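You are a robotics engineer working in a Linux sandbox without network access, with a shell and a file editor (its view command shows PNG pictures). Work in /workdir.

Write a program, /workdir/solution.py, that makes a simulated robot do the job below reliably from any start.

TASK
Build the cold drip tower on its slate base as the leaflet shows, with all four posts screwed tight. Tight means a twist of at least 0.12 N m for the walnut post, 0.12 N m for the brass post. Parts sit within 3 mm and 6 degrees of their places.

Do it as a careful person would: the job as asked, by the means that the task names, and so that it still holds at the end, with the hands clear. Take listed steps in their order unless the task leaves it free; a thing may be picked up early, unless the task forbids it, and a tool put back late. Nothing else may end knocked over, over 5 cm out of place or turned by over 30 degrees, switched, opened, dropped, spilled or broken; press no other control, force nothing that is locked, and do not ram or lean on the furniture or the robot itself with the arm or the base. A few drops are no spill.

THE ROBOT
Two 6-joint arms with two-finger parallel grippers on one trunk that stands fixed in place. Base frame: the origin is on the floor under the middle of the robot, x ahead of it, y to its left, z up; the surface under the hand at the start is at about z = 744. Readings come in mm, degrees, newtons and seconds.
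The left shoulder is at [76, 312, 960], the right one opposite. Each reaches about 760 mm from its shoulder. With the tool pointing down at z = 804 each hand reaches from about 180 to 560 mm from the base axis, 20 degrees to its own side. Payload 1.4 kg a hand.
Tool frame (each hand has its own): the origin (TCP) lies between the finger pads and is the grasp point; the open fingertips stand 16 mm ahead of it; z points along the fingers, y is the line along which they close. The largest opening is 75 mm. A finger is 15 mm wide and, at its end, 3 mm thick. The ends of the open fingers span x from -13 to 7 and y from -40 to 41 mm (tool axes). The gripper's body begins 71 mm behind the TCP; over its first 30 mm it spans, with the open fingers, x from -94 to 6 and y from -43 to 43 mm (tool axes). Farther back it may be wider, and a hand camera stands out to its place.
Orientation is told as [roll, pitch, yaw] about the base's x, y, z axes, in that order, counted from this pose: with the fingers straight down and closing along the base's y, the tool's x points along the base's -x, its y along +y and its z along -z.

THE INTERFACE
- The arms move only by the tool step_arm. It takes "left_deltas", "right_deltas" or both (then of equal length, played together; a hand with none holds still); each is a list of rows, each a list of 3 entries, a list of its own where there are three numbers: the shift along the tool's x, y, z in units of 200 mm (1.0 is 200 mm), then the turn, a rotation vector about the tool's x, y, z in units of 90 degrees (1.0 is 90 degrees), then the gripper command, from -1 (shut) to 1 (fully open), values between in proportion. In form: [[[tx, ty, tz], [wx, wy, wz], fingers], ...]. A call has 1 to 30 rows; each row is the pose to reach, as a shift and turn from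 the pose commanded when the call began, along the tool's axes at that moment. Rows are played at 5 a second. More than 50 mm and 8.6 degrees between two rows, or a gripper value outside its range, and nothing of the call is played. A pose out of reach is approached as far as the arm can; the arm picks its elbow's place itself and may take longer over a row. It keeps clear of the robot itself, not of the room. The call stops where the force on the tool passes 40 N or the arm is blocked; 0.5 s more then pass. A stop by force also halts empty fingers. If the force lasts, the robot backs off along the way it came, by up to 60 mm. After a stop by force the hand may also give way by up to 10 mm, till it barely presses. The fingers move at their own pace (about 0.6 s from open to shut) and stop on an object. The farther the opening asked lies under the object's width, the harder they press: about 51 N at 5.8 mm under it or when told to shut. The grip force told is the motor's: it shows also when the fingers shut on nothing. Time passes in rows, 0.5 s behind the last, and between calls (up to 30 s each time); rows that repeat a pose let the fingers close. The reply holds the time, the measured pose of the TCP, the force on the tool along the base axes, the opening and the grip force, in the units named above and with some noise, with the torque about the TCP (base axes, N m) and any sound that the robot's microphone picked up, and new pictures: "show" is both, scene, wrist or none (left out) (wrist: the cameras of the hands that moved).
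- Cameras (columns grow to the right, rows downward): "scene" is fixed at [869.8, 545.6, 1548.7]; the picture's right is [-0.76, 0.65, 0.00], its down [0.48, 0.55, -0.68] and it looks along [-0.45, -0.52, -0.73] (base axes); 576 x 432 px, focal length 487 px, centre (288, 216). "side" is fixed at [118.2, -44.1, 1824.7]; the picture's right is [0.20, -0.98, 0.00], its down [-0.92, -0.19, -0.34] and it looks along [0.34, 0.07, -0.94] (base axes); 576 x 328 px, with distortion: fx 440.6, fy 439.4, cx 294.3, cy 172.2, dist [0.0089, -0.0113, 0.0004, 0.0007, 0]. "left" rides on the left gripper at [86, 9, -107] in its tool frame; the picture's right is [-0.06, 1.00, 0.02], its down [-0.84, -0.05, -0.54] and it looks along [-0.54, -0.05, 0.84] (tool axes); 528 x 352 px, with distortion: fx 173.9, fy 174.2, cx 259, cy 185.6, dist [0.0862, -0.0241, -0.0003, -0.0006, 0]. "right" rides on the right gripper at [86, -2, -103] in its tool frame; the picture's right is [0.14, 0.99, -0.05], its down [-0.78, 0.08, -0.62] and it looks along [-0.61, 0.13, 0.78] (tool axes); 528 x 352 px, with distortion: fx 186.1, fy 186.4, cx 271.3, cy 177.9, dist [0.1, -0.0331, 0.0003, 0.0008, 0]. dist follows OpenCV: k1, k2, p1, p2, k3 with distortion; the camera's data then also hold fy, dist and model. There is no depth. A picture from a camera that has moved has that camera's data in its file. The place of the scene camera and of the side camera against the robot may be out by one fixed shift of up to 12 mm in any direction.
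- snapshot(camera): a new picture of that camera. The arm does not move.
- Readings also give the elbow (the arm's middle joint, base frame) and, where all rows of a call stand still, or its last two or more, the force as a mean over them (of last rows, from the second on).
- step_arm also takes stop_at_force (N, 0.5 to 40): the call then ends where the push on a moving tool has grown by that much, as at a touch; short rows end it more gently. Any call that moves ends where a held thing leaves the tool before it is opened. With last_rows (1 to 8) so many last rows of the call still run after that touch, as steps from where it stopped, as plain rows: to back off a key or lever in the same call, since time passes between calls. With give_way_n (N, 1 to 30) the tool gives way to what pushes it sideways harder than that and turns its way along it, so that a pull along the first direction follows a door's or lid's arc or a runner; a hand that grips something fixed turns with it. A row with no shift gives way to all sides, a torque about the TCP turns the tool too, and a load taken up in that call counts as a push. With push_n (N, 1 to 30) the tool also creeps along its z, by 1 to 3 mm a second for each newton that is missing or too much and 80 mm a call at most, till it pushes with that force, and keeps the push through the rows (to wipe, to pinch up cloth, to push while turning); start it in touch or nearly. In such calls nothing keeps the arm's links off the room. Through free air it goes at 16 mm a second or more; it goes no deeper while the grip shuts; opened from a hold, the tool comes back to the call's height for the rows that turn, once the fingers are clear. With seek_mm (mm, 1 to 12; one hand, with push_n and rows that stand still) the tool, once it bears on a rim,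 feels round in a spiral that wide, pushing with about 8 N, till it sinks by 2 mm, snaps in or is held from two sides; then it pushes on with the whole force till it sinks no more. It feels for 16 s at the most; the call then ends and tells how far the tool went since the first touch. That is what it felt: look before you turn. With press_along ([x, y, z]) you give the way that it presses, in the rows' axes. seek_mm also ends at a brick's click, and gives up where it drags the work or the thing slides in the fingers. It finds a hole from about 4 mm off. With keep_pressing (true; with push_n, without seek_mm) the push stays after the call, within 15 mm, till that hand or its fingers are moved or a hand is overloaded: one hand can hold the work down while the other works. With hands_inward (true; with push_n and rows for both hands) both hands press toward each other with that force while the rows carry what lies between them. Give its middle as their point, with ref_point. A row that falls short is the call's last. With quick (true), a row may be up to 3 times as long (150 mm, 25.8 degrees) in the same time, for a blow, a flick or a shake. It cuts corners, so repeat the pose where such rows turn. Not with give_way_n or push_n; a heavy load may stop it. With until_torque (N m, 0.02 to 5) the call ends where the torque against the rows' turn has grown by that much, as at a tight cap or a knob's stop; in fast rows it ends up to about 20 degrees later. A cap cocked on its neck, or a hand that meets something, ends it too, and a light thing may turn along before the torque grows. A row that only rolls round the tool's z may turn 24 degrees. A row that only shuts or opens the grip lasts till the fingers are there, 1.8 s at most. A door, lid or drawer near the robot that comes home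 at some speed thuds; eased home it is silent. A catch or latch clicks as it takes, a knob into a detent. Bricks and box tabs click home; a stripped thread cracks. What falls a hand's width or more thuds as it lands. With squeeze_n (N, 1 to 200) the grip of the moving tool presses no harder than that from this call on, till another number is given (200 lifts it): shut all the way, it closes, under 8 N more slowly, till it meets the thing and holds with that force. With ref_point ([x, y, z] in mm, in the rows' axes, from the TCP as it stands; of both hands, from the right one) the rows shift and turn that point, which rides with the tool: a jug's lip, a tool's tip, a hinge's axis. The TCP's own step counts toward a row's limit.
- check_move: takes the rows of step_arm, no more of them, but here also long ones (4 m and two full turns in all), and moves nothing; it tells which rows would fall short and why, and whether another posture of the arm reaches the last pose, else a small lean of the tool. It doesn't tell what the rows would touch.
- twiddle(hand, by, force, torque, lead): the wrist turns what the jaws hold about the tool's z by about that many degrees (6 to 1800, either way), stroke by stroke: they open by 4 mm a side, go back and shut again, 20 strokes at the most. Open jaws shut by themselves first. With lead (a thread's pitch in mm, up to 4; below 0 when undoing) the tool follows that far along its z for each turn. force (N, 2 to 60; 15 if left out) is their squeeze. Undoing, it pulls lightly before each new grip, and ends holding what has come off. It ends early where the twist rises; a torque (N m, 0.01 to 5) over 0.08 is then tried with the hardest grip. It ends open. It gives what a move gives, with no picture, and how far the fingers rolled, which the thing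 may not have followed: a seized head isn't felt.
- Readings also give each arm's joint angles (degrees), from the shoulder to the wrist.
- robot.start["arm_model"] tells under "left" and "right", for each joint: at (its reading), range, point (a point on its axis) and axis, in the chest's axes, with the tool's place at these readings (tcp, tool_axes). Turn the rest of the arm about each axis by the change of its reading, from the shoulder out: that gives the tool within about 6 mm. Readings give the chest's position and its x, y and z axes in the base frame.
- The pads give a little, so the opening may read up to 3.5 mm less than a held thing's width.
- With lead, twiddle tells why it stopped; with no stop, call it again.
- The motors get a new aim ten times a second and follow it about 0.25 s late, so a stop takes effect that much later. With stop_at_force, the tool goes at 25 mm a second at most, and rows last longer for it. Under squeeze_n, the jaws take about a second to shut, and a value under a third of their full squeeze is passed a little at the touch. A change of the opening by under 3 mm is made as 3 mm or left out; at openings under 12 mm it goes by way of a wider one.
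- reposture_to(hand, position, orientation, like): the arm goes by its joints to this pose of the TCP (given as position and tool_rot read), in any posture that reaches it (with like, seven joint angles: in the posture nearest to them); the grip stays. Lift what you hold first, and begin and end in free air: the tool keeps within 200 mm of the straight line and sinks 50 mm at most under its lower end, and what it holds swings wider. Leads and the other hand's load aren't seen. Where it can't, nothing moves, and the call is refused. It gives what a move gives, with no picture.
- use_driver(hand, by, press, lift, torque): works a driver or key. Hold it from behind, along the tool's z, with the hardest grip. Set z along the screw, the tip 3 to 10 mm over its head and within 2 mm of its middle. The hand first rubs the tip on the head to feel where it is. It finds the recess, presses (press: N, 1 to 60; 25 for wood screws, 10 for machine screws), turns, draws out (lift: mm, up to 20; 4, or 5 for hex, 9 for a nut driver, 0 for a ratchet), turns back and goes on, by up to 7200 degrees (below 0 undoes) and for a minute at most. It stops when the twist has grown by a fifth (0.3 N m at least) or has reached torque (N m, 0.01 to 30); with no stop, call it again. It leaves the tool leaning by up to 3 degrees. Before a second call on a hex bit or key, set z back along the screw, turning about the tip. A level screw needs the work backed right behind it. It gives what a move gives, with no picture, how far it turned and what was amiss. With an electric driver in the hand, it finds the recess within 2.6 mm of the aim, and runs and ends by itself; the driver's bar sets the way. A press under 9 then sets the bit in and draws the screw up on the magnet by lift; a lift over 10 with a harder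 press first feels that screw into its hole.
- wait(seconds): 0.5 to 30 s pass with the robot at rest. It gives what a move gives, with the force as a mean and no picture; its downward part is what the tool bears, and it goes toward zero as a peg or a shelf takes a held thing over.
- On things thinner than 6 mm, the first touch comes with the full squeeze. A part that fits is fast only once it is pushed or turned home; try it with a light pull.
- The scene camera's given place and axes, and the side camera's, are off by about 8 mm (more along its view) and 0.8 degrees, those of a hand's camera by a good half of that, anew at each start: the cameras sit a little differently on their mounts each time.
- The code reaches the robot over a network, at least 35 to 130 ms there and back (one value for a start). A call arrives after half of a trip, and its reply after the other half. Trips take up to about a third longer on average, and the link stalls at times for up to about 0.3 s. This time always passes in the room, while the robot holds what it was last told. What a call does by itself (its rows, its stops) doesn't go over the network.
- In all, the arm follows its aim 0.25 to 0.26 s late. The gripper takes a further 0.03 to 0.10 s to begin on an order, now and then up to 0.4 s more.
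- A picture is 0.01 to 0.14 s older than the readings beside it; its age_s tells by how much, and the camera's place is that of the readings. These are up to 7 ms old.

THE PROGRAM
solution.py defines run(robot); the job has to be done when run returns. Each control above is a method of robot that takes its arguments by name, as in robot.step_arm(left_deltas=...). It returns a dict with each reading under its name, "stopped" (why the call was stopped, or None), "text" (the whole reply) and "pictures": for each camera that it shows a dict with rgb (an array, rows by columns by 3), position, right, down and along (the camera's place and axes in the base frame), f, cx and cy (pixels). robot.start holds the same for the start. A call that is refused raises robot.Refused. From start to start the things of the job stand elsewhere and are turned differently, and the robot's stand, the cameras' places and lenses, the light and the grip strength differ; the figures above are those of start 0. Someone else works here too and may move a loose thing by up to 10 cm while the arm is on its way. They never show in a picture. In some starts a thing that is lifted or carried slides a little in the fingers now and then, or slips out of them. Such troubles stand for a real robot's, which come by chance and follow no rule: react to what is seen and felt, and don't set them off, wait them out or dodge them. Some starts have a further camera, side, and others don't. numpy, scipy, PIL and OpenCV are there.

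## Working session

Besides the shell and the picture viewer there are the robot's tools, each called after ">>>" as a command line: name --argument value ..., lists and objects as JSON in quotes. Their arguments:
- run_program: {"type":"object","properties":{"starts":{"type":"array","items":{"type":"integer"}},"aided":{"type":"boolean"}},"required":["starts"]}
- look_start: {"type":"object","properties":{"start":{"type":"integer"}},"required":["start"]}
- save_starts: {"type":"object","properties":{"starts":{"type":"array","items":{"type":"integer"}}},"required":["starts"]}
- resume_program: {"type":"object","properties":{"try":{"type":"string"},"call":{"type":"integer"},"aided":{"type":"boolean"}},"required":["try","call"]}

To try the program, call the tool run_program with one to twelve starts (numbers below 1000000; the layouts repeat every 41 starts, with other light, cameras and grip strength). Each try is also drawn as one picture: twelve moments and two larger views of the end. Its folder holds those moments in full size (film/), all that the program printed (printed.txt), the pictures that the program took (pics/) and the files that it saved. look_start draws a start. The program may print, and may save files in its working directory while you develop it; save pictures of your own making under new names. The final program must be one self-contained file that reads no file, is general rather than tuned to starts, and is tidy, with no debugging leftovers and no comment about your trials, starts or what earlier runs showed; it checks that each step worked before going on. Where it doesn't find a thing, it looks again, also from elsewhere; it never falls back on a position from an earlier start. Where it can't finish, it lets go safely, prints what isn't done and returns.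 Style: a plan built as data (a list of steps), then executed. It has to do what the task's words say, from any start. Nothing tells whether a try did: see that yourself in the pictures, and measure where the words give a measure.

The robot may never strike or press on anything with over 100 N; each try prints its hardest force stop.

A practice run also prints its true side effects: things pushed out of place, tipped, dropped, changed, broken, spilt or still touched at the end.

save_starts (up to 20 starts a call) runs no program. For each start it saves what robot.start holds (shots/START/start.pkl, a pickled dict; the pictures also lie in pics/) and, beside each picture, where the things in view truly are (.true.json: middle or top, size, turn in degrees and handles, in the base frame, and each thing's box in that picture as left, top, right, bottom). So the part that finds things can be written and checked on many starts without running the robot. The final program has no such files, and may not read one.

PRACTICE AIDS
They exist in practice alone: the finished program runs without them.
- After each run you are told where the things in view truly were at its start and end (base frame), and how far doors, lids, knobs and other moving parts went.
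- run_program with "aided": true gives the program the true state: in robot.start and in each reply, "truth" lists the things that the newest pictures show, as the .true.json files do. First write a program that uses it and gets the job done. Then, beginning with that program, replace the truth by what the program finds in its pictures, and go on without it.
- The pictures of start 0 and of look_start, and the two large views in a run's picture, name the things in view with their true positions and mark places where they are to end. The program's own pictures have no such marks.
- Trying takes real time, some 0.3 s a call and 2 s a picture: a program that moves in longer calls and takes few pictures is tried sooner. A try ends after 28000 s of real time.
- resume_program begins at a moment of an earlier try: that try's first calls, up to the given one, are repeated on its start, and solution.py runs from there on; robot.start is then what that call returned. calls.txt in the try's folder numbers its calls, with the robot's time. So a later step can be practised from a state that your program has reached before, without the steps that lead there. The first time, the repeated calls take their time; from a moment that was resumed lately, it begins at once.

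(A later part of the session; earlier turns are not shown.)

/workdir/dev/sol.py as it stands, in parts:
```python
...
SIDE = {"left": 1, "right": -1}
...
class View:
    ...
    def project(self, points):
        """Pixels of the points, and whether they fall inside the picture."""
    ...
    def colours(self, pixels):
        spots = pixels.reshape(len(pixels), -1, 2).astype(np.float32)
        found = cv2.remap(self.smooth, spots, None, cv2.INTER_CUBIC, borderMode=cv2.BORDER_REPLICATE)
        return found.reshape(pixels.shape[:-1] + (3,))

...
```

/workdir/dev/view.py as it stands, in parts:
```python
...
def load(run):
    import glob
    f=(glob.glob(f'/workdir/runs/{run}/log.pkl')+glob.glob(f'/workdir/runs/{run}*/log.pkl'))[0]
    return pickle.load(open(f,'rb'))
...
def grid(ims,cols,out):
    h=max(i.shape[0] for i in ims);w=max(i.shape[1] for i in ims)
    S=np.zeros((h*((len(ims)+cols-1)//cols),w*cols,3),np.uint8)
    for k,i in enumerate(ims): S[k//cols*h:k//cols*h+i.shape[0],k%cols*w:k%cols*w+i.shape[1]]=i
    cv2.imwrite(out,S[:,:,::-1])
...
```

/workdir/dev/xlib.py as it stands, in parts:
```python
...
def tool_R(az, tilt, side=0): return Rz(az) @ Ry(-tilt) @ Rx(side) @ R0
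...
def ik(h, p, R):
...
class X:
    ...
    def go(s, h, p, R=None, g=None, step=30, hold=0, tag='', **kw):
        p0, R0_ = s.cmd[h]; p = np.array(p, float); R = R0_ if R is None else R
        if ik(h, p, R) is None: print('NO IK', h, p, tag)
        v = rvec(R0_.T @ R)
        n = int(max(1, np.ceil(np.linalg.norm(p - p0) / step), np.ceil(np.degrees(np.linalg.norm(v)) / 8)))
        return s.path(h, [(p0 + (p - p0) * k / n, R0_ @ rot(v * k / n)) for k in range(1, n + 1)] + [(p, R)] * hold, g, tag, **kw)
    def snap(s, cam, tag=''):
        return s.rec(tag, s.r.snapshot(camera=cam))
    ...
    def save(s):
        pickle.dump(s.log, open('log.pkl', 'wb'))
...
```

View /workdir/tmp/a.png

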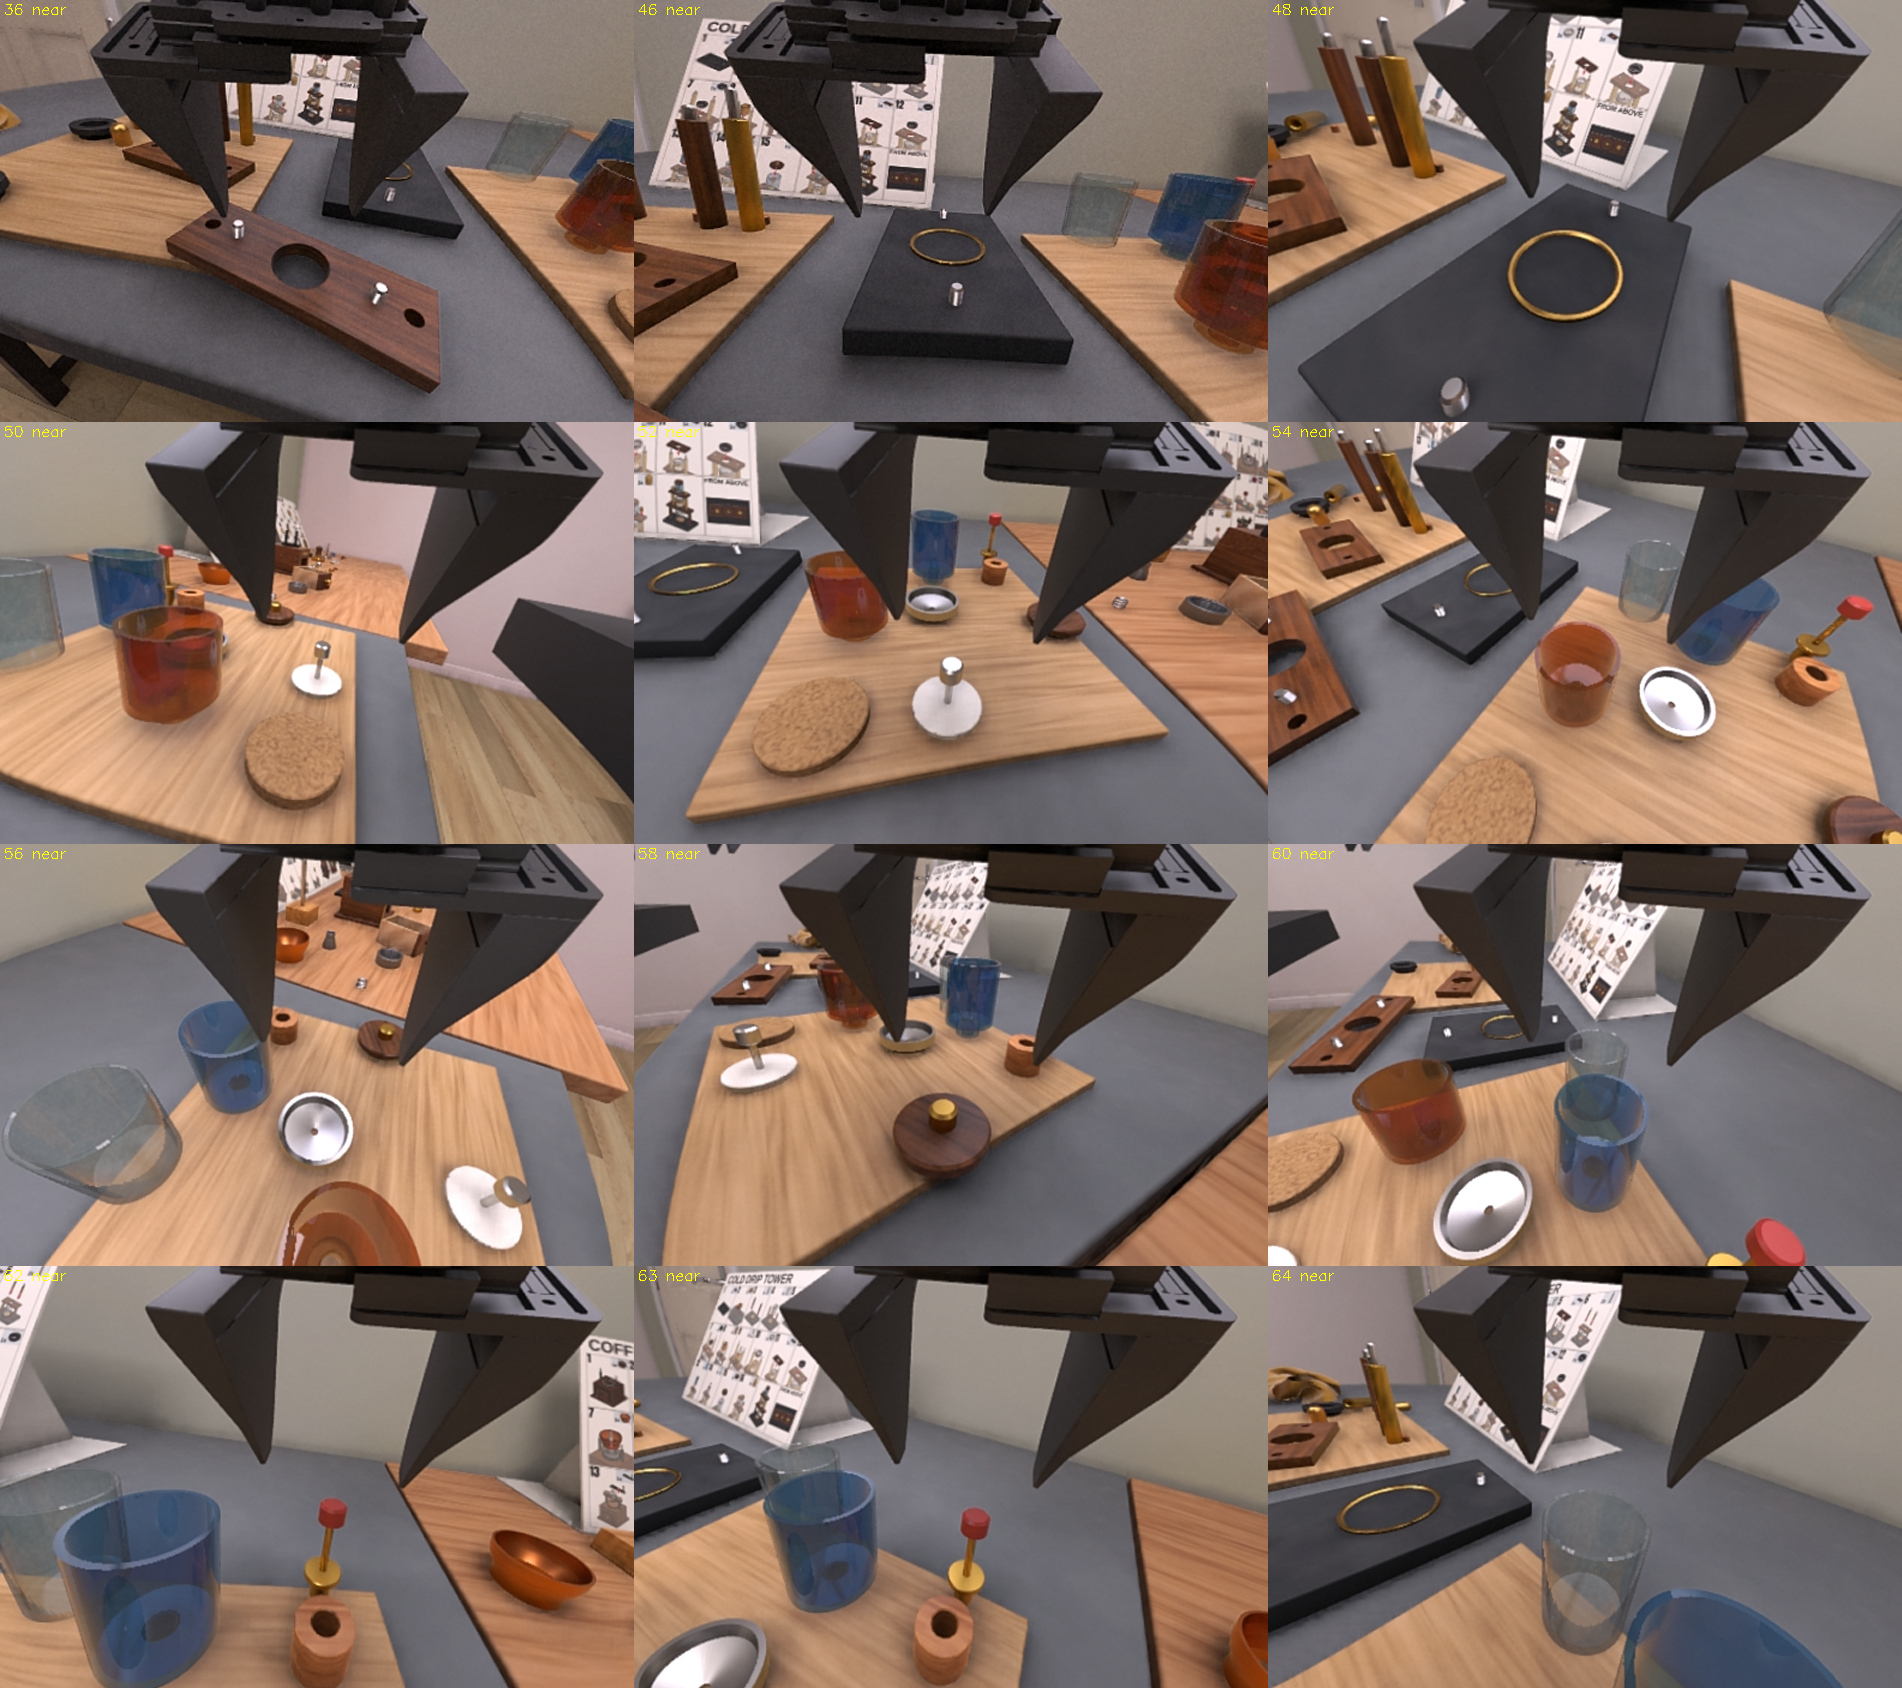

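```bash
cd /workdir && cat > dev/t2.py <<'E'
from off import *
w,V=pickle.load(open('tmp/w009.pkl','rb'))
ims=[]
for h in SIDE:
    vs=[v for v in V if v.hand==h]
    A=np.array([v.rgb for v in vs],np.float32)
    im=np.clip(A.mean(0)*1.5,0,255).astype(np.uint8)
    v=vs[0]; v.pose=w.mounts[h]; v.smooth=im.astype(np.float32)
    # plane x=6.5
    y,z=np.meshgrid(np.arange(-80,80,.2),np.arange(-75,25,.2))
    P=np.stack([0*y+6.5,y,z],-1)
    r=np.clip(v.colours(v.project(P)[0]),0,255).astype(np.uint8)
    r[25::50]=r[25::50]//2+(0,100,0); r[:,::50]=r[:,::50]//2+(0,100,0)
    ims.append(r)
    x,z=np.meshgrid(np.arange(-100,20,.2),np.arange(-75,25,.2))
    rr=[]
    for s in (1,-1):
        P=np.stack([x,0*x+s*37.5,z],-1)
        r=np.clip(v.colours(v.project(P)[0]),0,255).astype(np.uint8)
        r[25::50]=r[25::50]//2+(0,100,0); r[:,::50]=r[:,::50]//2+(0,100,0)
        rr.append(r)
    ims[-1]=np.hstack([ims[-1]]+rr)
grid(ims,1,'tmp/a.png')
E
python3 dev/t2.py
```

```text
(no output)
```

View /workdir/tmp/a.png

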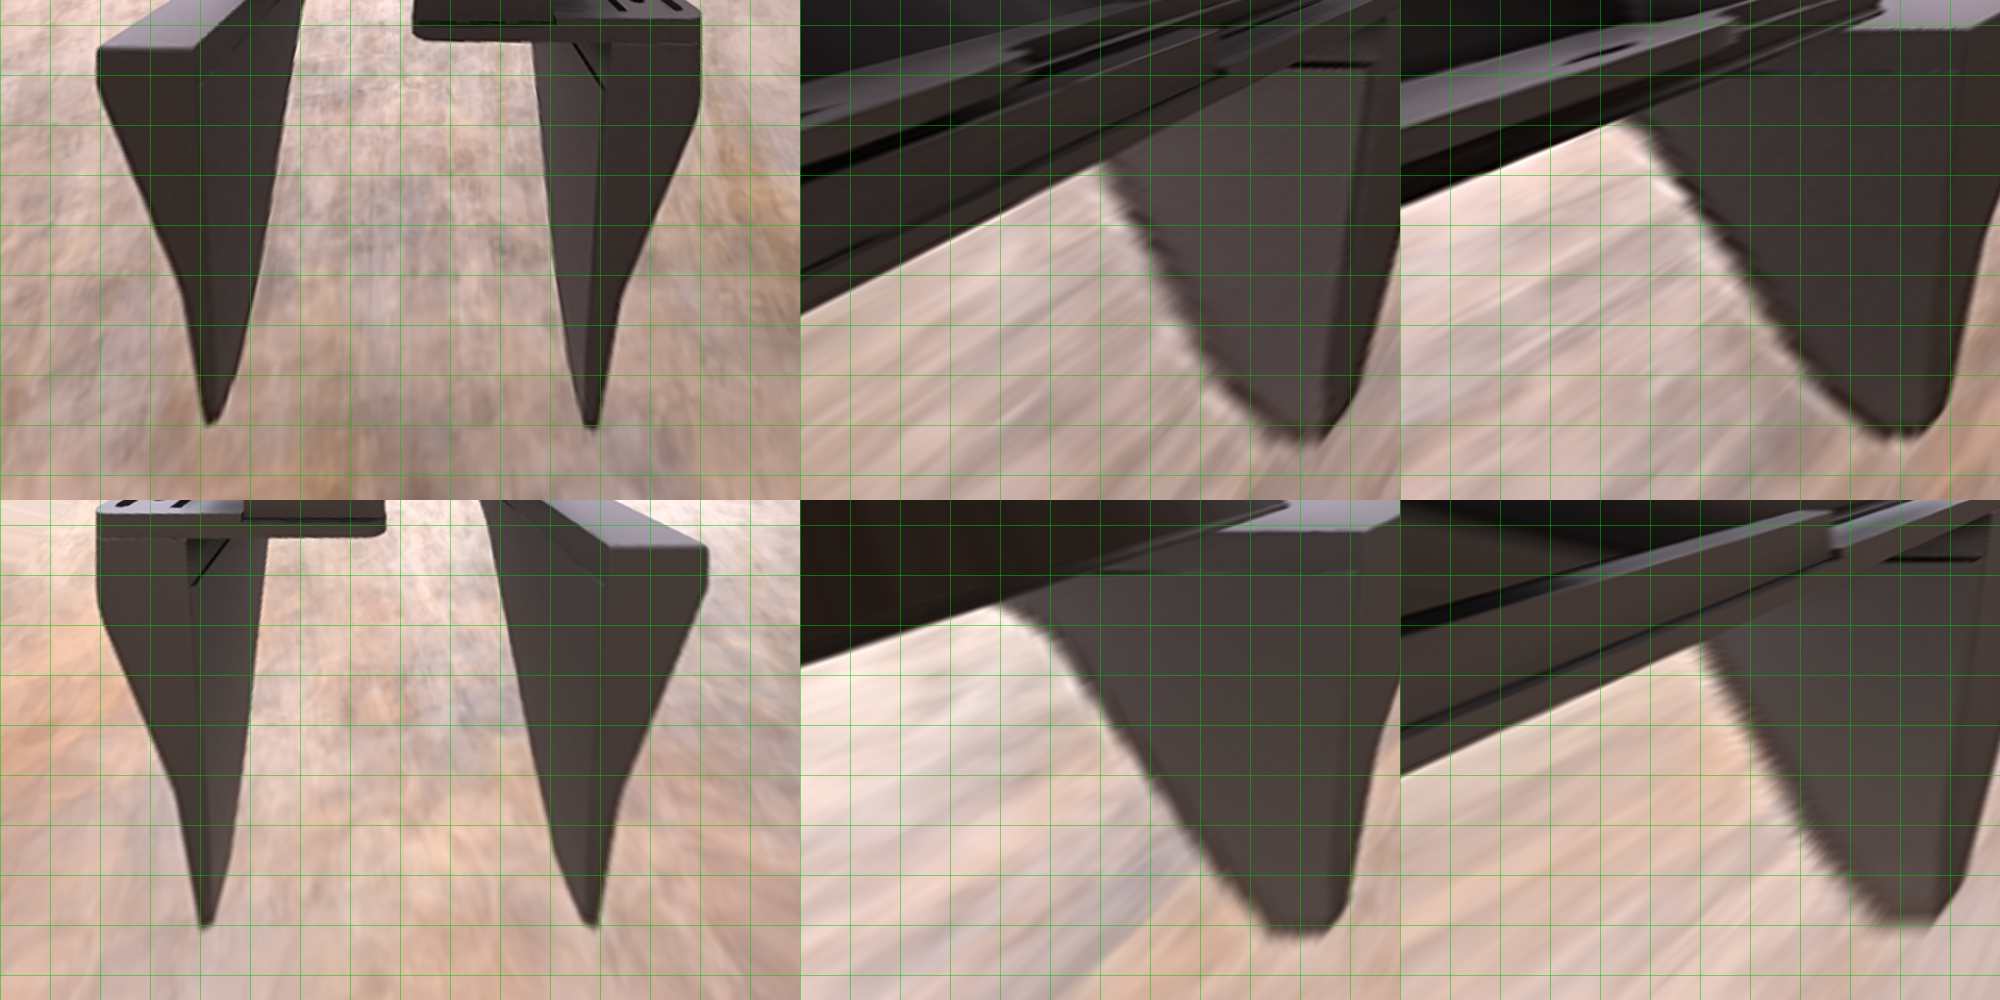

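```bash
cd /workdir && cat > dev/e5.py <<'E'
def run(robot):
    x = X(robot)
    def shot(h,p,R,tag,g=None):
        p=np.array(p,float); a=ik(h,p,R)
        if a is None or a[2]<-62: return False
        x.go(h,p,R,hold=2,g=g); x.snap(h,tag); return True
    for h in SIDE:
        s=SIDE[h]
        for xx,y,z,az,t in [(270,440,945,0,0),(400,450,940,-20,5),(490,400,940,-60,10),(480,260,940,0,20),(520,330,935,60,15),(370,250,940,40,0),(260,250,940,0,-5),(260,60,940,-10,0),(380,60,940,-70,0),(470,100,940,40,10),(520,60,1000,-30,45),(450,150,1080,-50,40),(270,440,1000,30,0)]:
            if not shot(h,(xx,y*s,z),tool_R(az*s,t),'scan',g=1): print('no',xx,y)
            if xx==370:
                for g in (0,-0.6,-1):
                    x.go(h,*x.cmd[h],g=g,hold=4); x.snap(h,'finger')
    x.save()
E
cat dev/xlib.py dev/e5.py > solution.py
```

```text
(no output)
```

>>> run_program --starts '[41,49,58,69,72,74,76,43,47,56,52,81]' --aided true

```text
start 41: the program ran to its end; ended at 81 s after 64 calls; force stops 0; side effects: none; picture: runs/010_start41/film.png
truly, at the start (base frame, mm): slate tower base middle [502.0, -83.0, 760.0], turned -179.0 degrees; cork coaster middle [332.0, -250.0, 759.0], turned -11.0 degrees; glass server middle [572.0, -256.0, 792.0], turned 155.0 degrees; long deck middle [316.0, -18.0, 763.0], turned 77.0 degrees; short deck middle [439.0, 142.0, 761.0], turned -103.0 degrees; black seat ring middle [318.0, 261.0, 763.0], turned -67.0 degrees; brass finial middle [589.0, 330.0, 754.0], turned 95.0 degrees; black seat ring middle [475.0, 298.0, 763.0], turned 105.0 degrees; brass finial middle [464.0, 251.0, 768.0], turned -123.0 degrees; amber grounds glass middle [424.0, -256.0, 790.0], turned 109.0 degrees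; white filter middle [339.0, -332.0, 776.0], turned -89.0 degrees; drip spreader middle [465.0, -327.0, 763.0], turned -97.0 degrees; blue water glass middle [540.0, -332.0, 797.0], turned 148.0 degrees; drip nozzle middle [579.0, -416.0, 796.0], turned -89.0 degrees; walnut cover middle [438.0, -459.0, 768.0], turned -60.0 degrees; walnut post middle [538.0, 153.0, 811.0], turned 96.0 degrees
truly, at the end (base frame, mm): slate tower base middle [502.0, -83.0, 760.0], turned -179.0 degrees; cork coaster middle [332.0, -250.0, 759.0], turned -11.0 degrees; glass server middle [572.0, -256.0, 792.0], turned 155.0 degrees; long deck middle [316.0, -18.0, 763.0], turned 77.0 degrees; short deck middle [439.0, 142.0, 761.0], turned -103.0 degrees; black seat ring middle [318.0, 261.0, 763.0], turned -67.0 degrees; brass finial middle [589.0, 330.0, 754.0], turned 95.0 degrees; black seat ring middle [475.0, 298.0, 763.0], turned 105.0 degrees; brass finial middle [464.0, 251.0, 768.0], turned -123.0 degrees; amber grounds glass middle [424.0, -256.0, 790.0], turned 109.0 degrees; white filter middle [339.0, -332.0, 776.0], turned -89.0 degrees; drip spreader middle [465.0, -327.0, 763.0], turned -97.0 degrees; blue water glass middle [540.0, -332.0, 797.0], turned 148.0 degrees; drip nozzle middle [579.0, -416.0, 796.0], turned -89.0 degrees; walnut cover middle [438.0, -459.0, 768.0], turned -60.0 degrees; walnut post middle [538.0, 153.0, 811.0], turned 96.0 degrees

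start 49: the program ran to its end; ended at 81 s after 64 calls; force stops 0; side effects: none; picture: runs/010_start49/film.png
truly, at the start (base frame, mm): slate tower base middle [469.0, -55.0, 764.0], turned 94.0 degrees; cork coaster middle [393.0, -267.0, 763.0], turned -106.0 degrees; glass server middle [633.0, -224.0, 788.0], turned -65.0 degrees; long deck middle [381.0, 168.0, 770.0], turned 90.0 degrees; short deck middle [504.0, 196.0, 765.0], turned 146.0 degrees; black seat ring middle [383.0, 329.0, 767.0], turned 156.0 degrees; brass finial middle [616.0, 240.0, 771.0], turned 90.0 degrees; black seat ring middle [486.0, 347.0, 763.0], turned 16.0 degrees; brass finial middle [566.0, 352.0, 761.0], turned 36.0 degrees; amber grounds glass middle [476.0, -231.0, 791.0], turned 67.0 degrees; white filter middle [391.0, -363.0, 779.0], turned 99.0 degrees; drip spreader middle [460.0, -345.0, 766.0], turned -24.0 degrees; blue water glass middle [601.0, -308.0, 798.0], turned -114.0 degrees; drip nozzle middle [467.0, -428.0, 797.0], turned 160.0 degrees; walnut cover middle [372.0, -449.0, 772.0], turned 113.0 degrees; walnut post middle [584.0, 206.0, 812.0], turned 19.0 degrees
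truly, at the end (base frame, mm): slate tower base middle [469.0, -55.0, 764.0], turned 94.0 degrees; cork coaster middle [393.0, -267.0, 763.0], turned -106.0 degrees; glass server middle [633.0, -224.0, 788.0], turned -65.0 degrees; long deck middle [381.0, 168.0, 770.0], turned 90.0 degrees; short deck middle [504.0, 196.0, 765.0], turned 146.0 degrees; black seat ring middle [383.0, 329.0, 767.0], turned 156.0 degrees; brass finial middle [616.0, 240.0, 771.0], turned 90.0 degrees; black seat ring middle [486.0, 347.0, 763.0], turned 16.0 degrees; brass finial middle [566.0, 352.0, 761.0], turned 36.0 degrees; amber grounds glass middle [476.0, -231.0, 791.0], turned 67.0 degrees; white filter middle [391.0, -363.0, 779.0], turned 99.0 degrees; drip spreader middle [460.0, -345.0, 766.0], turned -24.0 degrees; blue water glass middle [601.0, -308.0, 798.0], turned -114.0 degrees; drip nozzle middle [467.0, -428.0, 797.0], turned 160.0 degrees; walnut cover middle [372.0, -449.0, 772.0], turned 113.0 degrees; walnut post middle [584.0, 206.0, 812.0], turned 19.0 degrees

start 58: the program ran to its end; ended at 81 s after 64 calls; force stops 0; side effects: none; picture: runs/010_start58/film.png
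truly, at the start (base frame, mm): slate tower base middle [436.0, 47.0, 746.0], turned 175.0 degrees; cork coaster middle [287.0, -133.0, 745.0], turned -36.0 degrees; glass server middle [439.0, -248.0, 776.0], turned 74.0 degrees; long deck middle [272.0, 270.0, 752.0], turned 158.0 degrees; short deck middle [232.0, 83.0, 736.0], turned -172.0 degrees; black seat ring middle [207.0, 414.0, 749.0], turned 73.0 degrees; brass finial middle [430.0, 445.0, 743.0], turned -178.0 degrees; black seat ring middle [320.0, 442.0, 744.0], turned 36.0 degrees; brass finial middle [435.0, 377.0, 754.0], turned 112.0 degrees; amber grounds glass middle [361.0, -127.0, 774.0], turned 23.0 degrees; white filter middle [288.0, -244.0, 761.0], turned 21.0 degrees; drip spreader middle [374.0, -215.0, 748.0], turned -13.0 degrees; blue water glass middle [477.0, -139.0, 781.0], turned 106.0 degrees; drip nozzle middle [580.0, -297.0, 742.0], turned -73.0 degrees; walnut cover middle [350.0, -385.0, 751.0], turned -47.0 degrees; walnut post middle [405.0, 209.0, 795.0], turned 4.0 degrees
truly, at the end (base frame, mm): slate tower base middle [436.0, 47.0, 746.0], turned 175.0 degrees; cork coaster middle [287.0, -133.0, 745.0], turned -36.0 degrees; glass server middle [439.0, -248.0, 776.0], turned 74.0 degrees; long deck middle [272.0, 270.0, 752.0], turned 158.0 degrees; short deck middle [232.0, 83.0, 736.0], turned -172.0 degrees; black seat ring middle [207.0, 414.0, 749.0], turned 73.0 degrees; brass finial middle [430.0, 445.0, 743.0], turned -178.0 degrees; black seat ring middle [320.0, 442.0, 744.0], turned 36.0 degrees; brass finial middle [435.0, 377.0, 754.0], turned 112.0 degrees; amber grounds glass middle [361.0, -127.0, 774.0], turned 23.0 degrees; white filter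 middle [288.0, -244.0, 761.0], turned 21.0 degrees; drip spreader middle [374.0, -215.0, 748.0], turned -13.0 degrees; blue water glass middle [477.0, -139.0, 781.0], turned 106.0 degrees; drip nozzle middle [580.0, -297.0, 742.0], turned -73.0 degrees; walnut cover middle [350.0, -385.0, 751.0], turned -47.0 degrees; walnut post middle [405.0, 209.0, 795.0], turned 4.0 degrees

start 69: the program ran to its end; ended at 76 s after 64 calls; force stops 0; side effects: none; picture: runs/010_start69/film.png
truly, at the start (base frame, mm): slate tower base middle [416.0, -78.0, 763.0], turned 97.0 degrees; cork coaster middle [323.0, -223.0, 762.0], turned 80.0 degrees; glass server middle [522.0, -215.0, 791.0], turned -43.0 degrees; long deck middle [222.0, 78.0, 765.0], turned 97.0 degrees; short deck middle [466.0, 83.0, 763.0], turned 2.0 degrees; black seat ring middle [258.0, 318.0, 765.0], turned -134.0 degrees; brass finial middle [391.0, 250.0, 770.0], turned -115.0 degrees; black seat ring middle [274.0, 242.0, 765.0], turned -153.0 degrees; brass finial middle [352.0, 279.0, 770.0], turned 111.0 degrees; amber grounds glass middle [427.0, -220.0, 789.0], turned -5.0 degrees; white filter middle [357.0, -300.0, 777.0], turned -64.0 degrees; drip spreader middle [453.0, -301.0, 765.0], turned 154.0 degrees; blue water glass middle [529.0, -306.0, 795.0], turned -4.0 degrees; drip nozzle middle [328.0, -457.0, 785.0], turned 124.0 degrees; walnut cover middle [433.0, -401.0, 770.0], turned -95.0 degrees; walnut post middle [451.0, 179.0, 809.0], turned -118.0 degrees
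truly, at the end (base frame, mm): slate tower base middle [416.0, -78.0, 763.0], turned 97.0 degrees; cork coaster middle [323.0, -223.0, 762.0], turned 80.0 degrees; glass server middle [522.0, -215.0, 791.0], turned -43.0 degrees; long deck middle [222.0, 78.0, 765.0], turned 97.0 degrees; short deck middle [466.0, 83.0, 763.0], turned 2.0 degrees; black seat ring middle [258.0, 318.0, 765.0], turned -134.0 degrees; brass finial middle [391.0, 250.0, 770.0], turned -115.0 degrees; black seat ring middle [274.0, 242.0, 765.0], turned -153.0 degrees; brass finial middle [352.0, 279.0, 770.0], turned 111.0 degrees; amber grounds glass middle [427.0, -220.0, 789.0], turned -5.0 degrees; white filter middle [357.0, -300.0, 777.0], turned -64.0 degrees; drip spreader middle [453.0, -301.0, 765.0], turned 154.0 degrees; blue water glass middle [529.0, -306.0, 795.0], turned -4.0 degrees; drip nozzle middle [328.0, -457.0, 785.0], turned 124.0 degrees; walnut cover middle [433.0, -401.0, 770.0], turned -95.0 degrees; walnut post middle [451.0, 179.0, 809.0], turned -118.0 degrees

start 72: the program ran to its end; ended at 80 s after 64 calls; force stops 0; side effects: none; picture: runs/010_start72/film.png
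truly, at the start (base frame, mm): slate tower base middle [481.0, 35.0, 747.0], turned -103.0 degrees; cork coaster middle [263.0, 397.0, 746.0], turned 107.0 degrees; glass server middle [346.0, 366.0, 776.0], turned -164.0 degrees; long deck middle [347.0, -182.0, 753.0], turned 3.0 degrees; short deck middle [350.0, -258.0, 748.0], turned 5.0 degrees; black seat ring middle [311.0, 443.0, 740.0], turned 51.0 degrees; brass finial middle [474.0, 456.0, 744.0], turned 167.0 degrees; black seat ring middle [517.0, -283.0, 750.0], turned 16.0 degrees; brass finial middle [528.0, 401.0, 741.0], turned -95.0 degrees; amber grounds glass middle [459.0, 318.0, 774.0], turned -127.0 degrees; white filter middle [314.0, 257.0, 762.0], turned -84.0 degrees; drip spreader middle [368.0, 293.0, 749.0], turned 74.0 degrees; blue water glass middle [470.0, 387.0, 781.0], turned 40.0 degrees; drip nozzle middle [460.0, 247.0, 780.0], turned -85.0 degrees; walnut cover middle [369.0, 184.0, 754.0], turned -149.0 degrees; walnut post middle [503.0, -371.0, 794.0], turned 46.0 degrees
truly, at the end (base frame, mm): slate tower base middle [481.0, 35.0, 747.0], turned -103.0 degrees; cork coaster middle [263.0, 397.0, 746.0], turned 107.0 degrees; glass server middle [346.0, 366.0, 776.0], turned -164.0 degrees; long deck middle [347.0, -182.0, 753.0], turned 3.0 degrees; short deck middle [350.0, -258.0, 748.0], turned 5.0 degrees; black seat ring middle [311.0, 443.0, 740.0], turned 51.0 degrees; brass finial middle [474.0, 456.0, 744.0], turned 167.0 degrees; black seat ring middle [517.0, -283.0, 750.0], turned 16.0 degrees; brass finial middle [528.0, 401.0, 741.0], turned -95.0 degrees; amber grounds glass middle [459.0, 318.0, 774.0], turned -127.0 degrees; white filter middle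 [314.0, 257.0, 762.0], turned -84.0 degrees; drip spreader middle [368.0, 293.0, 749.0], turned 74.0 degrees; blue water glass middle [470.0, 387.0, 781.0], turned 40.0 degrees; drip nozzle middle [460.0, 247.0, 780.0], turned -85.0 degrees; walnut cover middle [369.0, 184.0, 754.0], turned -149.0 degrees; walnut post middle [503.0, -371.0, 794.0], turned 46.0 degrees

start 74: the program ran to its end; ended at 77 s after 64 calls; force stops 0; side effects: none; picture: runs/010_start74/film.png
truly, at the start (base frame, mm): slate tower base middle [470.0, -40.0, 747.0], turned -169.0 degrees; cork coaster middle [399.0, -154.0, 746.0], turned 54.0 degrees; glass server middle [572.0, -163.0, 775.0], turned -11.0 degrees; long deck middle [330.0, 280.0, 752.0], turned 85.0 degrees; short deck middle [419.0, 249.0, 747.0], turned 90.0 degrees; black seat ring middle [295.0, 388.0, 749.0], turned 72.0 degrees; brass finial middle [459.0, 355.0, 754.0], turned -111.0 degrees; black seat ring middle [407.0, 404.0, 749.0], turned -149.0 degrees; brass finial middle [579.0, 294.0, 744.0], turned -8.0 degrees; amber grounds glass middle [466.0, -201.0, 773.0], turned -48.0 degrees; white filter middle [400.0, -227.0, 761.0], turned 140.0 degrees; drip spreader middle [469.0, -287.0, 749.0], turned 140.0 degrees; blue water glass middle [564.0, -292.0, 780.0], turned -115.0 degrees; drip nozzle middle [503.0, -365.0, 779.0], turned 92.0 degrees; walnut cover middle [381.0, -413.0, 749.0], turned -166.0 degrees; walnut post middle [518.0, 213.0, 793.0], turned -51.0 degrees
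truly, at the end (base frame, mm): slate tower base middle [470.0, -40.0, 747.0], turned -169.0 degrees; cork coaster middle [399.0, -154.0, 746.0], turned 54.0 degrees; glass server middle [572.0, -163.0, 775.0], turned -11.0 degrees; long deck middle [330.0, 280.0, 752.0], turned 85.0 degrees; short deck middle [419.0, 249.0, 747.0], turned 90.0 degrees; black seat ring middle [295.0, 388.0, 749.0], turned 72.0 degrees; brass finial middle [459.0, 355.0, 754.0], turned -111.0 degrees; black seat ring middle [407.0, 404.0, 749.0], turned -149.0 degrees; brass finial middle [579.0, 294.0, 744.0], turned -8.0 degrees; amber grounds glass middle [466.0, -201.0, 773.0], turned -48.0 degrees; white filter middle [400.0, -227.0, 761.0], turned 140.0 degrees; drip spreader middle [469.0, -287.0, 749.0], turned 140.0 degrees; blue water glass middle [564.0, -292.0, 780.0], turned -115.0 degrees; drip nozzle middle [503.0, -365.0, 779.0], turned 92.0 degrees; walnut cover middle [381.0, -413.0, 749.0], turned -166.0 degrees; walnut post middle [518.0, 213.0, 793.0], turned -51.0 degrees

start 76: the program ran to its end; ended at 79 s after 64 calls; force stops 0; side effects: none; picture: runs/010_start76/film.png
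truly, at the start (base frame, mm): slate tower base middle [404.0, -15.0, 750.0], turned -1.0 degrees; cork coaster middle [276.0, 283.0, 749.0], turned 59.0 degrees; glass server middle [473.0, 282.0, 778.0], turned -110.0 degrees; long deck middle [247.0, 115.0, 746.0], turned -87.0 degrees; short deck middle [408.0, -383.0, 751.0], turned -69.0 degrees; black seat ring middle [372.0, -224.0, 753.0], turned -48.0 degrees; brass finial middle [327.0, -313.0, 757.0], turned 12.0 degrees; black seat ring middle [376.0, 339.0, 749.0], turned -12.0 degrees; brass finial middle [485.0, -284.0, 757.0], turned -45.0 degrees; amber grounds glass middle [494.0, 207.0, 776.0], turned -80.0 degrees; white filter middle [300.0, 204.0, 764.0], turned 21.0 degrees; drip spreader middle [418.0, 185.0, 752.0], turned -149.0 degrees; blue water glass middle [397.0, 279.0, 783.0], turned 26.0 degrees; drip nozzle middle [578.0, -391.0, 772.0], turned 125.0 degrees; walnut cover middle [388.0, 110.0, 757.0], turned 135.0 degrees; walnut post middle [523.0, -238.0, 795.0], turned -37.0 degrees
truly, at the end (base frame, mm): slate tower base middle [404.0, -15.0, 750.0], turned -1.0 degrees; cork coaster middle [276.0, 283.0, 749.0], turned 59.0 degrees; glass server middle [473.0, 282.0, 778.0], turned -110.0 degrees; long deck middle [247.0, 115.0, 746.0], turned -87.0 degrees; short deck middle [408.0, -383.0, 751.0], turned -69.0 degrees; black seat ring middle [372.0, -224.0, 753.0], turned -48.0 degrees; brass finial middle [327.0, -313.0, 757.0], turned 12.0 degrees; black seat ring middle [376.0, 339.0, 749.0], turned -12.0 degrees; brass finial middle [485.0, -284.0, 757.0], turned -45.0 degrees; amber grounds glass middle [494.0, 207.0, 776.0], turned -80.0 degrees; white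 filter middle [300.0, 204.0, 764.0], turned 21.0 degrees; drip spreader middle [418.0, 185.0, 752.0], turned -149.0 degrees; blue water glass middle [397.0, 279.0, 783.0], turned 26.0 degrees; drip nozzle middle [578.0, -391.0, 772.0], turned 125.0 degrees; walnut cover middle [388.0, 110.0, 757.0], turned 135.0 degrees; walnut post middle [523.0, -238.0, 795.0], turned -37.0 degrees

start 43: the program ran to its end; ended at 79 s after 64 calls; force stops 0; side effects: none; picture: runs/010_start43/film.png
truly, at the start (base frame, mm): slate tower base middle [391.0, -4.0, 760.0], turned -78.0 degrees; cork coaster middle [215.0, -215.0, 759.0], turned -39.0 degrees; glass server middle [305.0, -218.0, 789.0], turned 122.0 degrees; long deck middle [233.0, 120.0, 765.0], turned 46.0 degrees; short deck middle [360.0, 175.0, 760.0], turned 97.0 degrees; black seat ring middle [248.0, 237.0, 762.0], turned -145.0 degrees; brass finial middle [339.0, 275.0, 767.0], turned -162.0 degrees; black seat ring middle [363.0, 338.0, 762.0], turned -100.0 degrees; brass finial middle [411.0, 358.0, 767.0], turned -120.0 degrees; amber grounds glass middle [383.0, -232.0, 787.0], turned -89.0 degrees; white filter middle [202.0, -305.0, 774.0], turned -153.0 degrees; drip spreader middle [297.0, -319.0, 762.0], turned -7.0 degrees; blue water glass middle [403.0, -297.0, 793.0], turned -97.0 degrees; drip nozzle middle [333.0, -418.0, 792.0], turned -94.0 degrees; walnut cover middle [237.0, -393.0, 767.0], turned 61.0 degrees; walnut post middle [464.0, 226.0, 807.0], turned 57.0 degrees
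truly, at the end (base frame, mm): slate tower base middle [391.0, -4.0, 760.0], turned -78.0 degrees; cork coaster middle [215.0, -215.0, 759.0], turned -39.0 degrees; glass server middle [305.0, -218.0, 789.0], turned 122.0 degrees; long deck middle [233.0, 120.0, 765.0], turned 46.0 degrees; short deck middle [360.0, 175.0, 760.0], turned 97.0 degrees; black seat ring middle [248.0, 237.0, 762.0], turned -145.0 degrees; brass finial middle [339.0, 275.0, 767.0], turned -162.0 degrees; black seat ring middle [363.0, 338.0, 762.0], turned -100.0 degrees; brass finial middle [411.0, 358.0, 767.0], turned -120.0 degrees; amber grounds glass middle [383.0, -232.0, 787.0], turned -89.0 degrees; white filter middle [202.0, -305.0, 774.0], turned -153.0 degrees; drip spreader middle [297.0, -319.0, 762.0], turned -7.0 degrees; blue water glass middle [403.0, -297.0, 793.0], turned -97.0 degrees; drip nozzle middle [333.0, -418.0, 792.0], turned -94.0 degrees; walnut cover middle [237.0, -393.0, 767.0], turned 61.0 degrees; walnut post middle [464.0, 226.0, 807.0], turned 57.0 degrees

start 47: the program ran to its end; ended at 79 s after 64 calls; force stops 0; side effects: none; picture: runs/010_start47/film.png
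truly, at the start (base frame, mm): slate tower base middle [429.0, -3.0, 746.0], turned -95.0 degrees; cork coaster middle [244.0, -178.0, 745.0], turned 75.0 degrees; glass server middle [438.0, -191.0, 775.0], turned 122.0 degrees; long deck middle [221.0, 137.0, 751.0], turned -86.0 degrees; short deck middle [344.0, 217.0, 747.0], turned -99.0 degrees; black seat ring middle [210.0, 310.0, 749.0], turned -85.0 degrees; brass finial middle [343.0, 400.0, 753.0], turned 5.0 degrees; black seat ring middle [384.0, 402.0, 749.0], turned 171.0 degrees; brass finial middle [259.0, 354.0, 753.0], turned 128.0 degrees; amber grounds glass middle [400.0, -306.0, 773.0], turned 73.0 degrees; white filter middle [241.0, -284.0, 761.0], turned 32.0 degrees; drip spreader middle [312.0, -296.0, 748.0], turned 104.0 degrees; blue water glass middle [329.0, -178.0, 780.0], turned 75.0 degrees; drip nozzle middle [310.0, -413.0, 779.0], turned -91.0 degrees; walnut cover middle [248.0, -398.0, 753.0], turned -34.0 degrees; walnut post middle [438.0, 226.0, 794.0], turned -132.0 degrees
truly, at the end (base frame, mm): slate tower base middle [429.0, -3.0, 746.0], turned -95.0 degrees; cork coaster middle [244.0, -178.0, 745.0], turned 75.0 degrees; glass server middle [438.0, -191.0, 775.0], turned 122.0 degrees; long deck middle [221.0, 137.0, 751.0], turned -86.0 degrees; short deck middle [344.0, 217.0, 747.0], turned -99.0 degrees; black seat ring middle [210.0, 310.0, 749.0], turned -85.0 degrees; brass finial middle [343.0, 400.0, 753.0], turned 5.0 degrees; black seat ring middle [384.0, 402.0, 749.0], turned 171.0 degrees; brass finial middle [259.0, 354.0, 753.0], turned 128.0 degrees; amber grounds glass middle [400.0, -306.0, 773.0], turned 73.0 degrees; white filter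 middle [241.0, -284.0, 761.0], turned 32.0 degrees; drip spreader middle [312.0, -296.0, 748.0], turned 104.0 degrees; blue water glass middle [329.0, -178.0, 780.0], turned 75.0 degrees; drip nozzle middle [310.0, -413.0, 779.0], turned -91.0 degrees; walnut cover middle [248.0, -398.0, 753.0], turned -34.0 degrees; walnut post middle [438.0, 226.0, 794.0], turned -132.0 degrees

start 56: the program ran to its end; ended at 78 s after 64 calls; force stops 0; side effects: none; picture: runs/010_start56/film.png
truly, at the start (base frame, mm): slate tower base middle [427.0, 27.0, 759.0], turned -96.0 degrees; cork coaster middle [278.0, -113.0, 758.0], turned 55.0 degrees; glass server middle [495.0, -135.0, 789.0], turned 170.0 degrees; long deck middle [259.0, 119.0, 763.0], turned 97.0 degrees; short deck middle [266.0, 239.0, 759.0], turned -175.0 degrees; black seat ring middle [219.0, 413.0, 758.0], turned 61.0 degrees; brass finial middle [370.0, 273.0, 766.0], turned 37.0 degrees; black seat ring middle [300.0, 385.0, 761.0], turned 107.0 degrees; brass finial middle [400.0, 385.0, 766.0], turned -40.0 degrees; amber grounds glass middle [384.0, -120.0, 787.0], turned -34.0 degrees; white filter middle [270.0, -243.0, 774.0], turned -157.0 degrees; drip spreader middle [366.0, -253.0, 761.0], turned 170.0 degrees; blue water glass middle [494.0, -244.0, 794.0], turned -41.0 degrees; drip nozzle middle [429.0, -321.0, 793.0], turned -69.0 degrees; walnut cover middle [283.0, -341.0, 766.0], turned 176.0 degrees; walnut post middle [463.0, 262.0, 808.0], turned 52.0 degrees
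truly, at the end (base frame, mm): slate tower base middle [427.0, 27.0, 759.0], turned -96.0 degrees; cork coaster middle [278.0, -113.0, 758.0], turned 55.0 degrees; glass server middle [495.0, -135.0, 789.0], turned 170.0 degrees; long deck middle [259.0, 119.0, 763.0], turned 97.0 degrees; short deck middle [266.0, 239.0, 759.0], turned -175.0 degrees; black seat ring middle [219.0, 413.0, 758.0], turned 61.0 degrees; brass finial middle [370.0, 273.0, 766.0], turned 37.0 degrees; black seat ring middle [300.0, 385.0, 761.0], turned 107.0 degrees; brass finial middle [400.0, 385.0, 766.0], turned -40.0 degrees; amber grounds glass middle [384.0, -120.0, 787.0], turned -34.0 degrees; white filter middle [270.0, -243.0, 774.0], turned -157.0 degrees; drip spreader middle [366.0, -253.0, 761.0], turned 170.0 degrees; blue water glass middle [494.0, -244.0, 794.0], turned -41.0 degrees; drip nozzle middle [429.0, -321.0, 793.0], turned -69.0 degrees; walnut cover middle [283.0, -341.0, 766.0], turned 176.0 degrees; walnut post middle [463.0, 262.0, 808.0], turned 52.0 degrees

start 52: the program ran to its end; ended at 81 s after 64 calls; force stops 0; side effects: none; picture: runs/010_start52/film.png
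truly, at the start (base frame, mm): slate tower base middle [376.0, 96.0, 751.0], turned 92.0 degrees; cork coaster middle [328.0, 456.0, 750.0], turned 128.0 degrees; glass server middle [517.0, 385.0, 783.0], turned 110.0 degrees; long deck middle [349.0, -230.0, 758.0], turned 91.0 degrees; short deck middle [462.0, -249.0, 752.0], turned 103.0 degrees; black seat ring middle [344.0, -68.0, 754.0], turned -116.0 degrees; brass finial middle [357.0, -113.0, 759.0], turned -99.0 degrees; black seat ring middle [471.0, -123.0, 754.0], turned -50.0 degrees; brass finial middle [586.0, -82.0, 759.0], turned -21.0 degrees; amber grounds glass middle [409.0, 446.0, 780.0], turned -7.0 degrees; white filter middle [332.0, 381.0, 767.0], turned -50.0 degrees; drip spreader middle [431.0, 371.0, 753.0], turned -132.0 degrees; blue water glass middle [537.0, 469.0, 788.0], turned 121.0 degrees; drip nozzle middle [561.0, 254.0, 787.0], turned 159.0 degrees; walnut cover middle [300.0, 240.0, 759.0], turned 14.0 degrees; walnut post middle [553.0, -285.0, 802.0], turned -144.0 degrees
truly, at the end (base frame, mm): slate tower base middle [376.0, 96.0, 751.0], turned 92.0 degrees; cork coaster middle [328.0, 456.0, 750.0], turned 128.0 degrees; glass server middle [517.0, 385.0, 783.0], turned 110.0 degrees; long deck middle [349.0, -230.0, 758.0], turned 91.0 degrees; short deck middle [462.0, -249.0, 752.0], turned 103.0 degrees; black seat ring middle [344.0, -68.0, 754.0], turned -116.0 degrees; brass finial middle [357.0, -113.0, 759.0], turned -99.0 degrees; black seat ring middle [471.0, -123.0, 754.0], turned -50.0 degrees; brass finial middle [586.0, -82.0, 759.0], turned -21.0 degrees; amber grounds glass middle [409.0, 446.0, 780.0], turned -7.0 degrees; white filter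 middle [332.0, 381.0, 767.0], turned -50.0 degrees; drip spreader middle [431.0, 371.0, 753.0], turned -132.0 degrees; blue water glass middle [537.0, 469.0, 788.0], turned 121.0 degrees; drip nozzle middle [561.0, 254.0, 787.0], turned 159.0 degrees; walnut cover middle [300.0, 240.0, 759.0], turned 14.0 degrees; walnut post middle [553.0, -285.0, 802.0], turned -144.0 degrees

start 81: the program ran to its end; ended at 77 s after 64 calls; force stops 0; side effects: none; picture: runs/010_start81/film.png
truly, at the start (base frame, mm): slate tower base middle [446.0, 39.0, 762.0], turned 170.0 degrees; cork coaster middle [312.0, 436.0, 760.0], turned 147.0 degrees; glass server middle [490.0, 420.0, 793.0], turned -129.0 degrees; long deck middle [337.0, -259.0, 768.0], turned 92.0 degrees; short deck middle [428.0, -264.0, 762.0], turned 82.0 degrees; black seat ring middle [320.0, -102.0, 764.0], turned -110.0 degrees; brass finial middle [459.0, -94.0, 769.0], turned -48.0 degrees; black seat ring middle [407.0, -138.0, 764.0], turned -36.0 degrees; brass finial middle [471.0, -162.0, 769.0], turned -87.0 degrees; amber grounds glass middle [402.0, 463.0, 791.0], turned 9.0 degrees; white filter middle [312.0, 323.0, 778.0], turned 59.0 degrees; drip spreader middle [394.0, 318.0, 764.0], turned -100.0 degrees; blue water glass middle [479.0, 338.0, 798.0], turned -78.0 degrees; drip nozzle middle [552.0, 233.0, 797.0], turned 93.0 degrees; walnut cover middle [448.0, 268.0, 770.0], turned 33.0 degrees; walnut post middle [535.0, -121.0, 813.0], turned 180.0 degrees
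truly, at the end (base frame, mm): slate tower base middle [446.0, 39.0, 762.0], turned 170.0 degrees; cork coaster middle [312.0, 436.0, 760.0], turned 147.0 degrees; glass server middle [490.0, 420.0, 793.0], turned -129.0 degrees; long deck middle [337.0, -259.0, 768.0], turned 92.0 degrees; short deck middle [428.0, -264.0, 762.0], turned 82.0 degrees; black seat ring middle [320.0, -102.0, 764.0], turned -110.0 degrees; brass finial middle [459.0, -94.0, 769.0], turned -48.0 degrees; black seat ring middle [407.0, -138.0, 764.0], turned -36.0 degrees; brass finial middle [471.0, -162.0, 769.0], turned -87.0 degrees; amber grounds glass middle [402.0, 463.0, 791.0], turned 9.0 degrees; white filter middle [312.0, 323.0, 778.0], turned 59.0 degrees; drip spreader middle [394.0, 318.0, 764.0], turned -100.0 degrees; blue water glass middle [479.0, 338.0, 798.0], turned -78.0 degrees; drip nozzle middle [552.0, 233.0, 797.0], turned 93.0 degrees; walnut cover middle [448.0, 268.0, 770.0], turned 33.0 degrees; walnut post middle [535.0, -121.0, 813.0], turned 180.0 degrees
```

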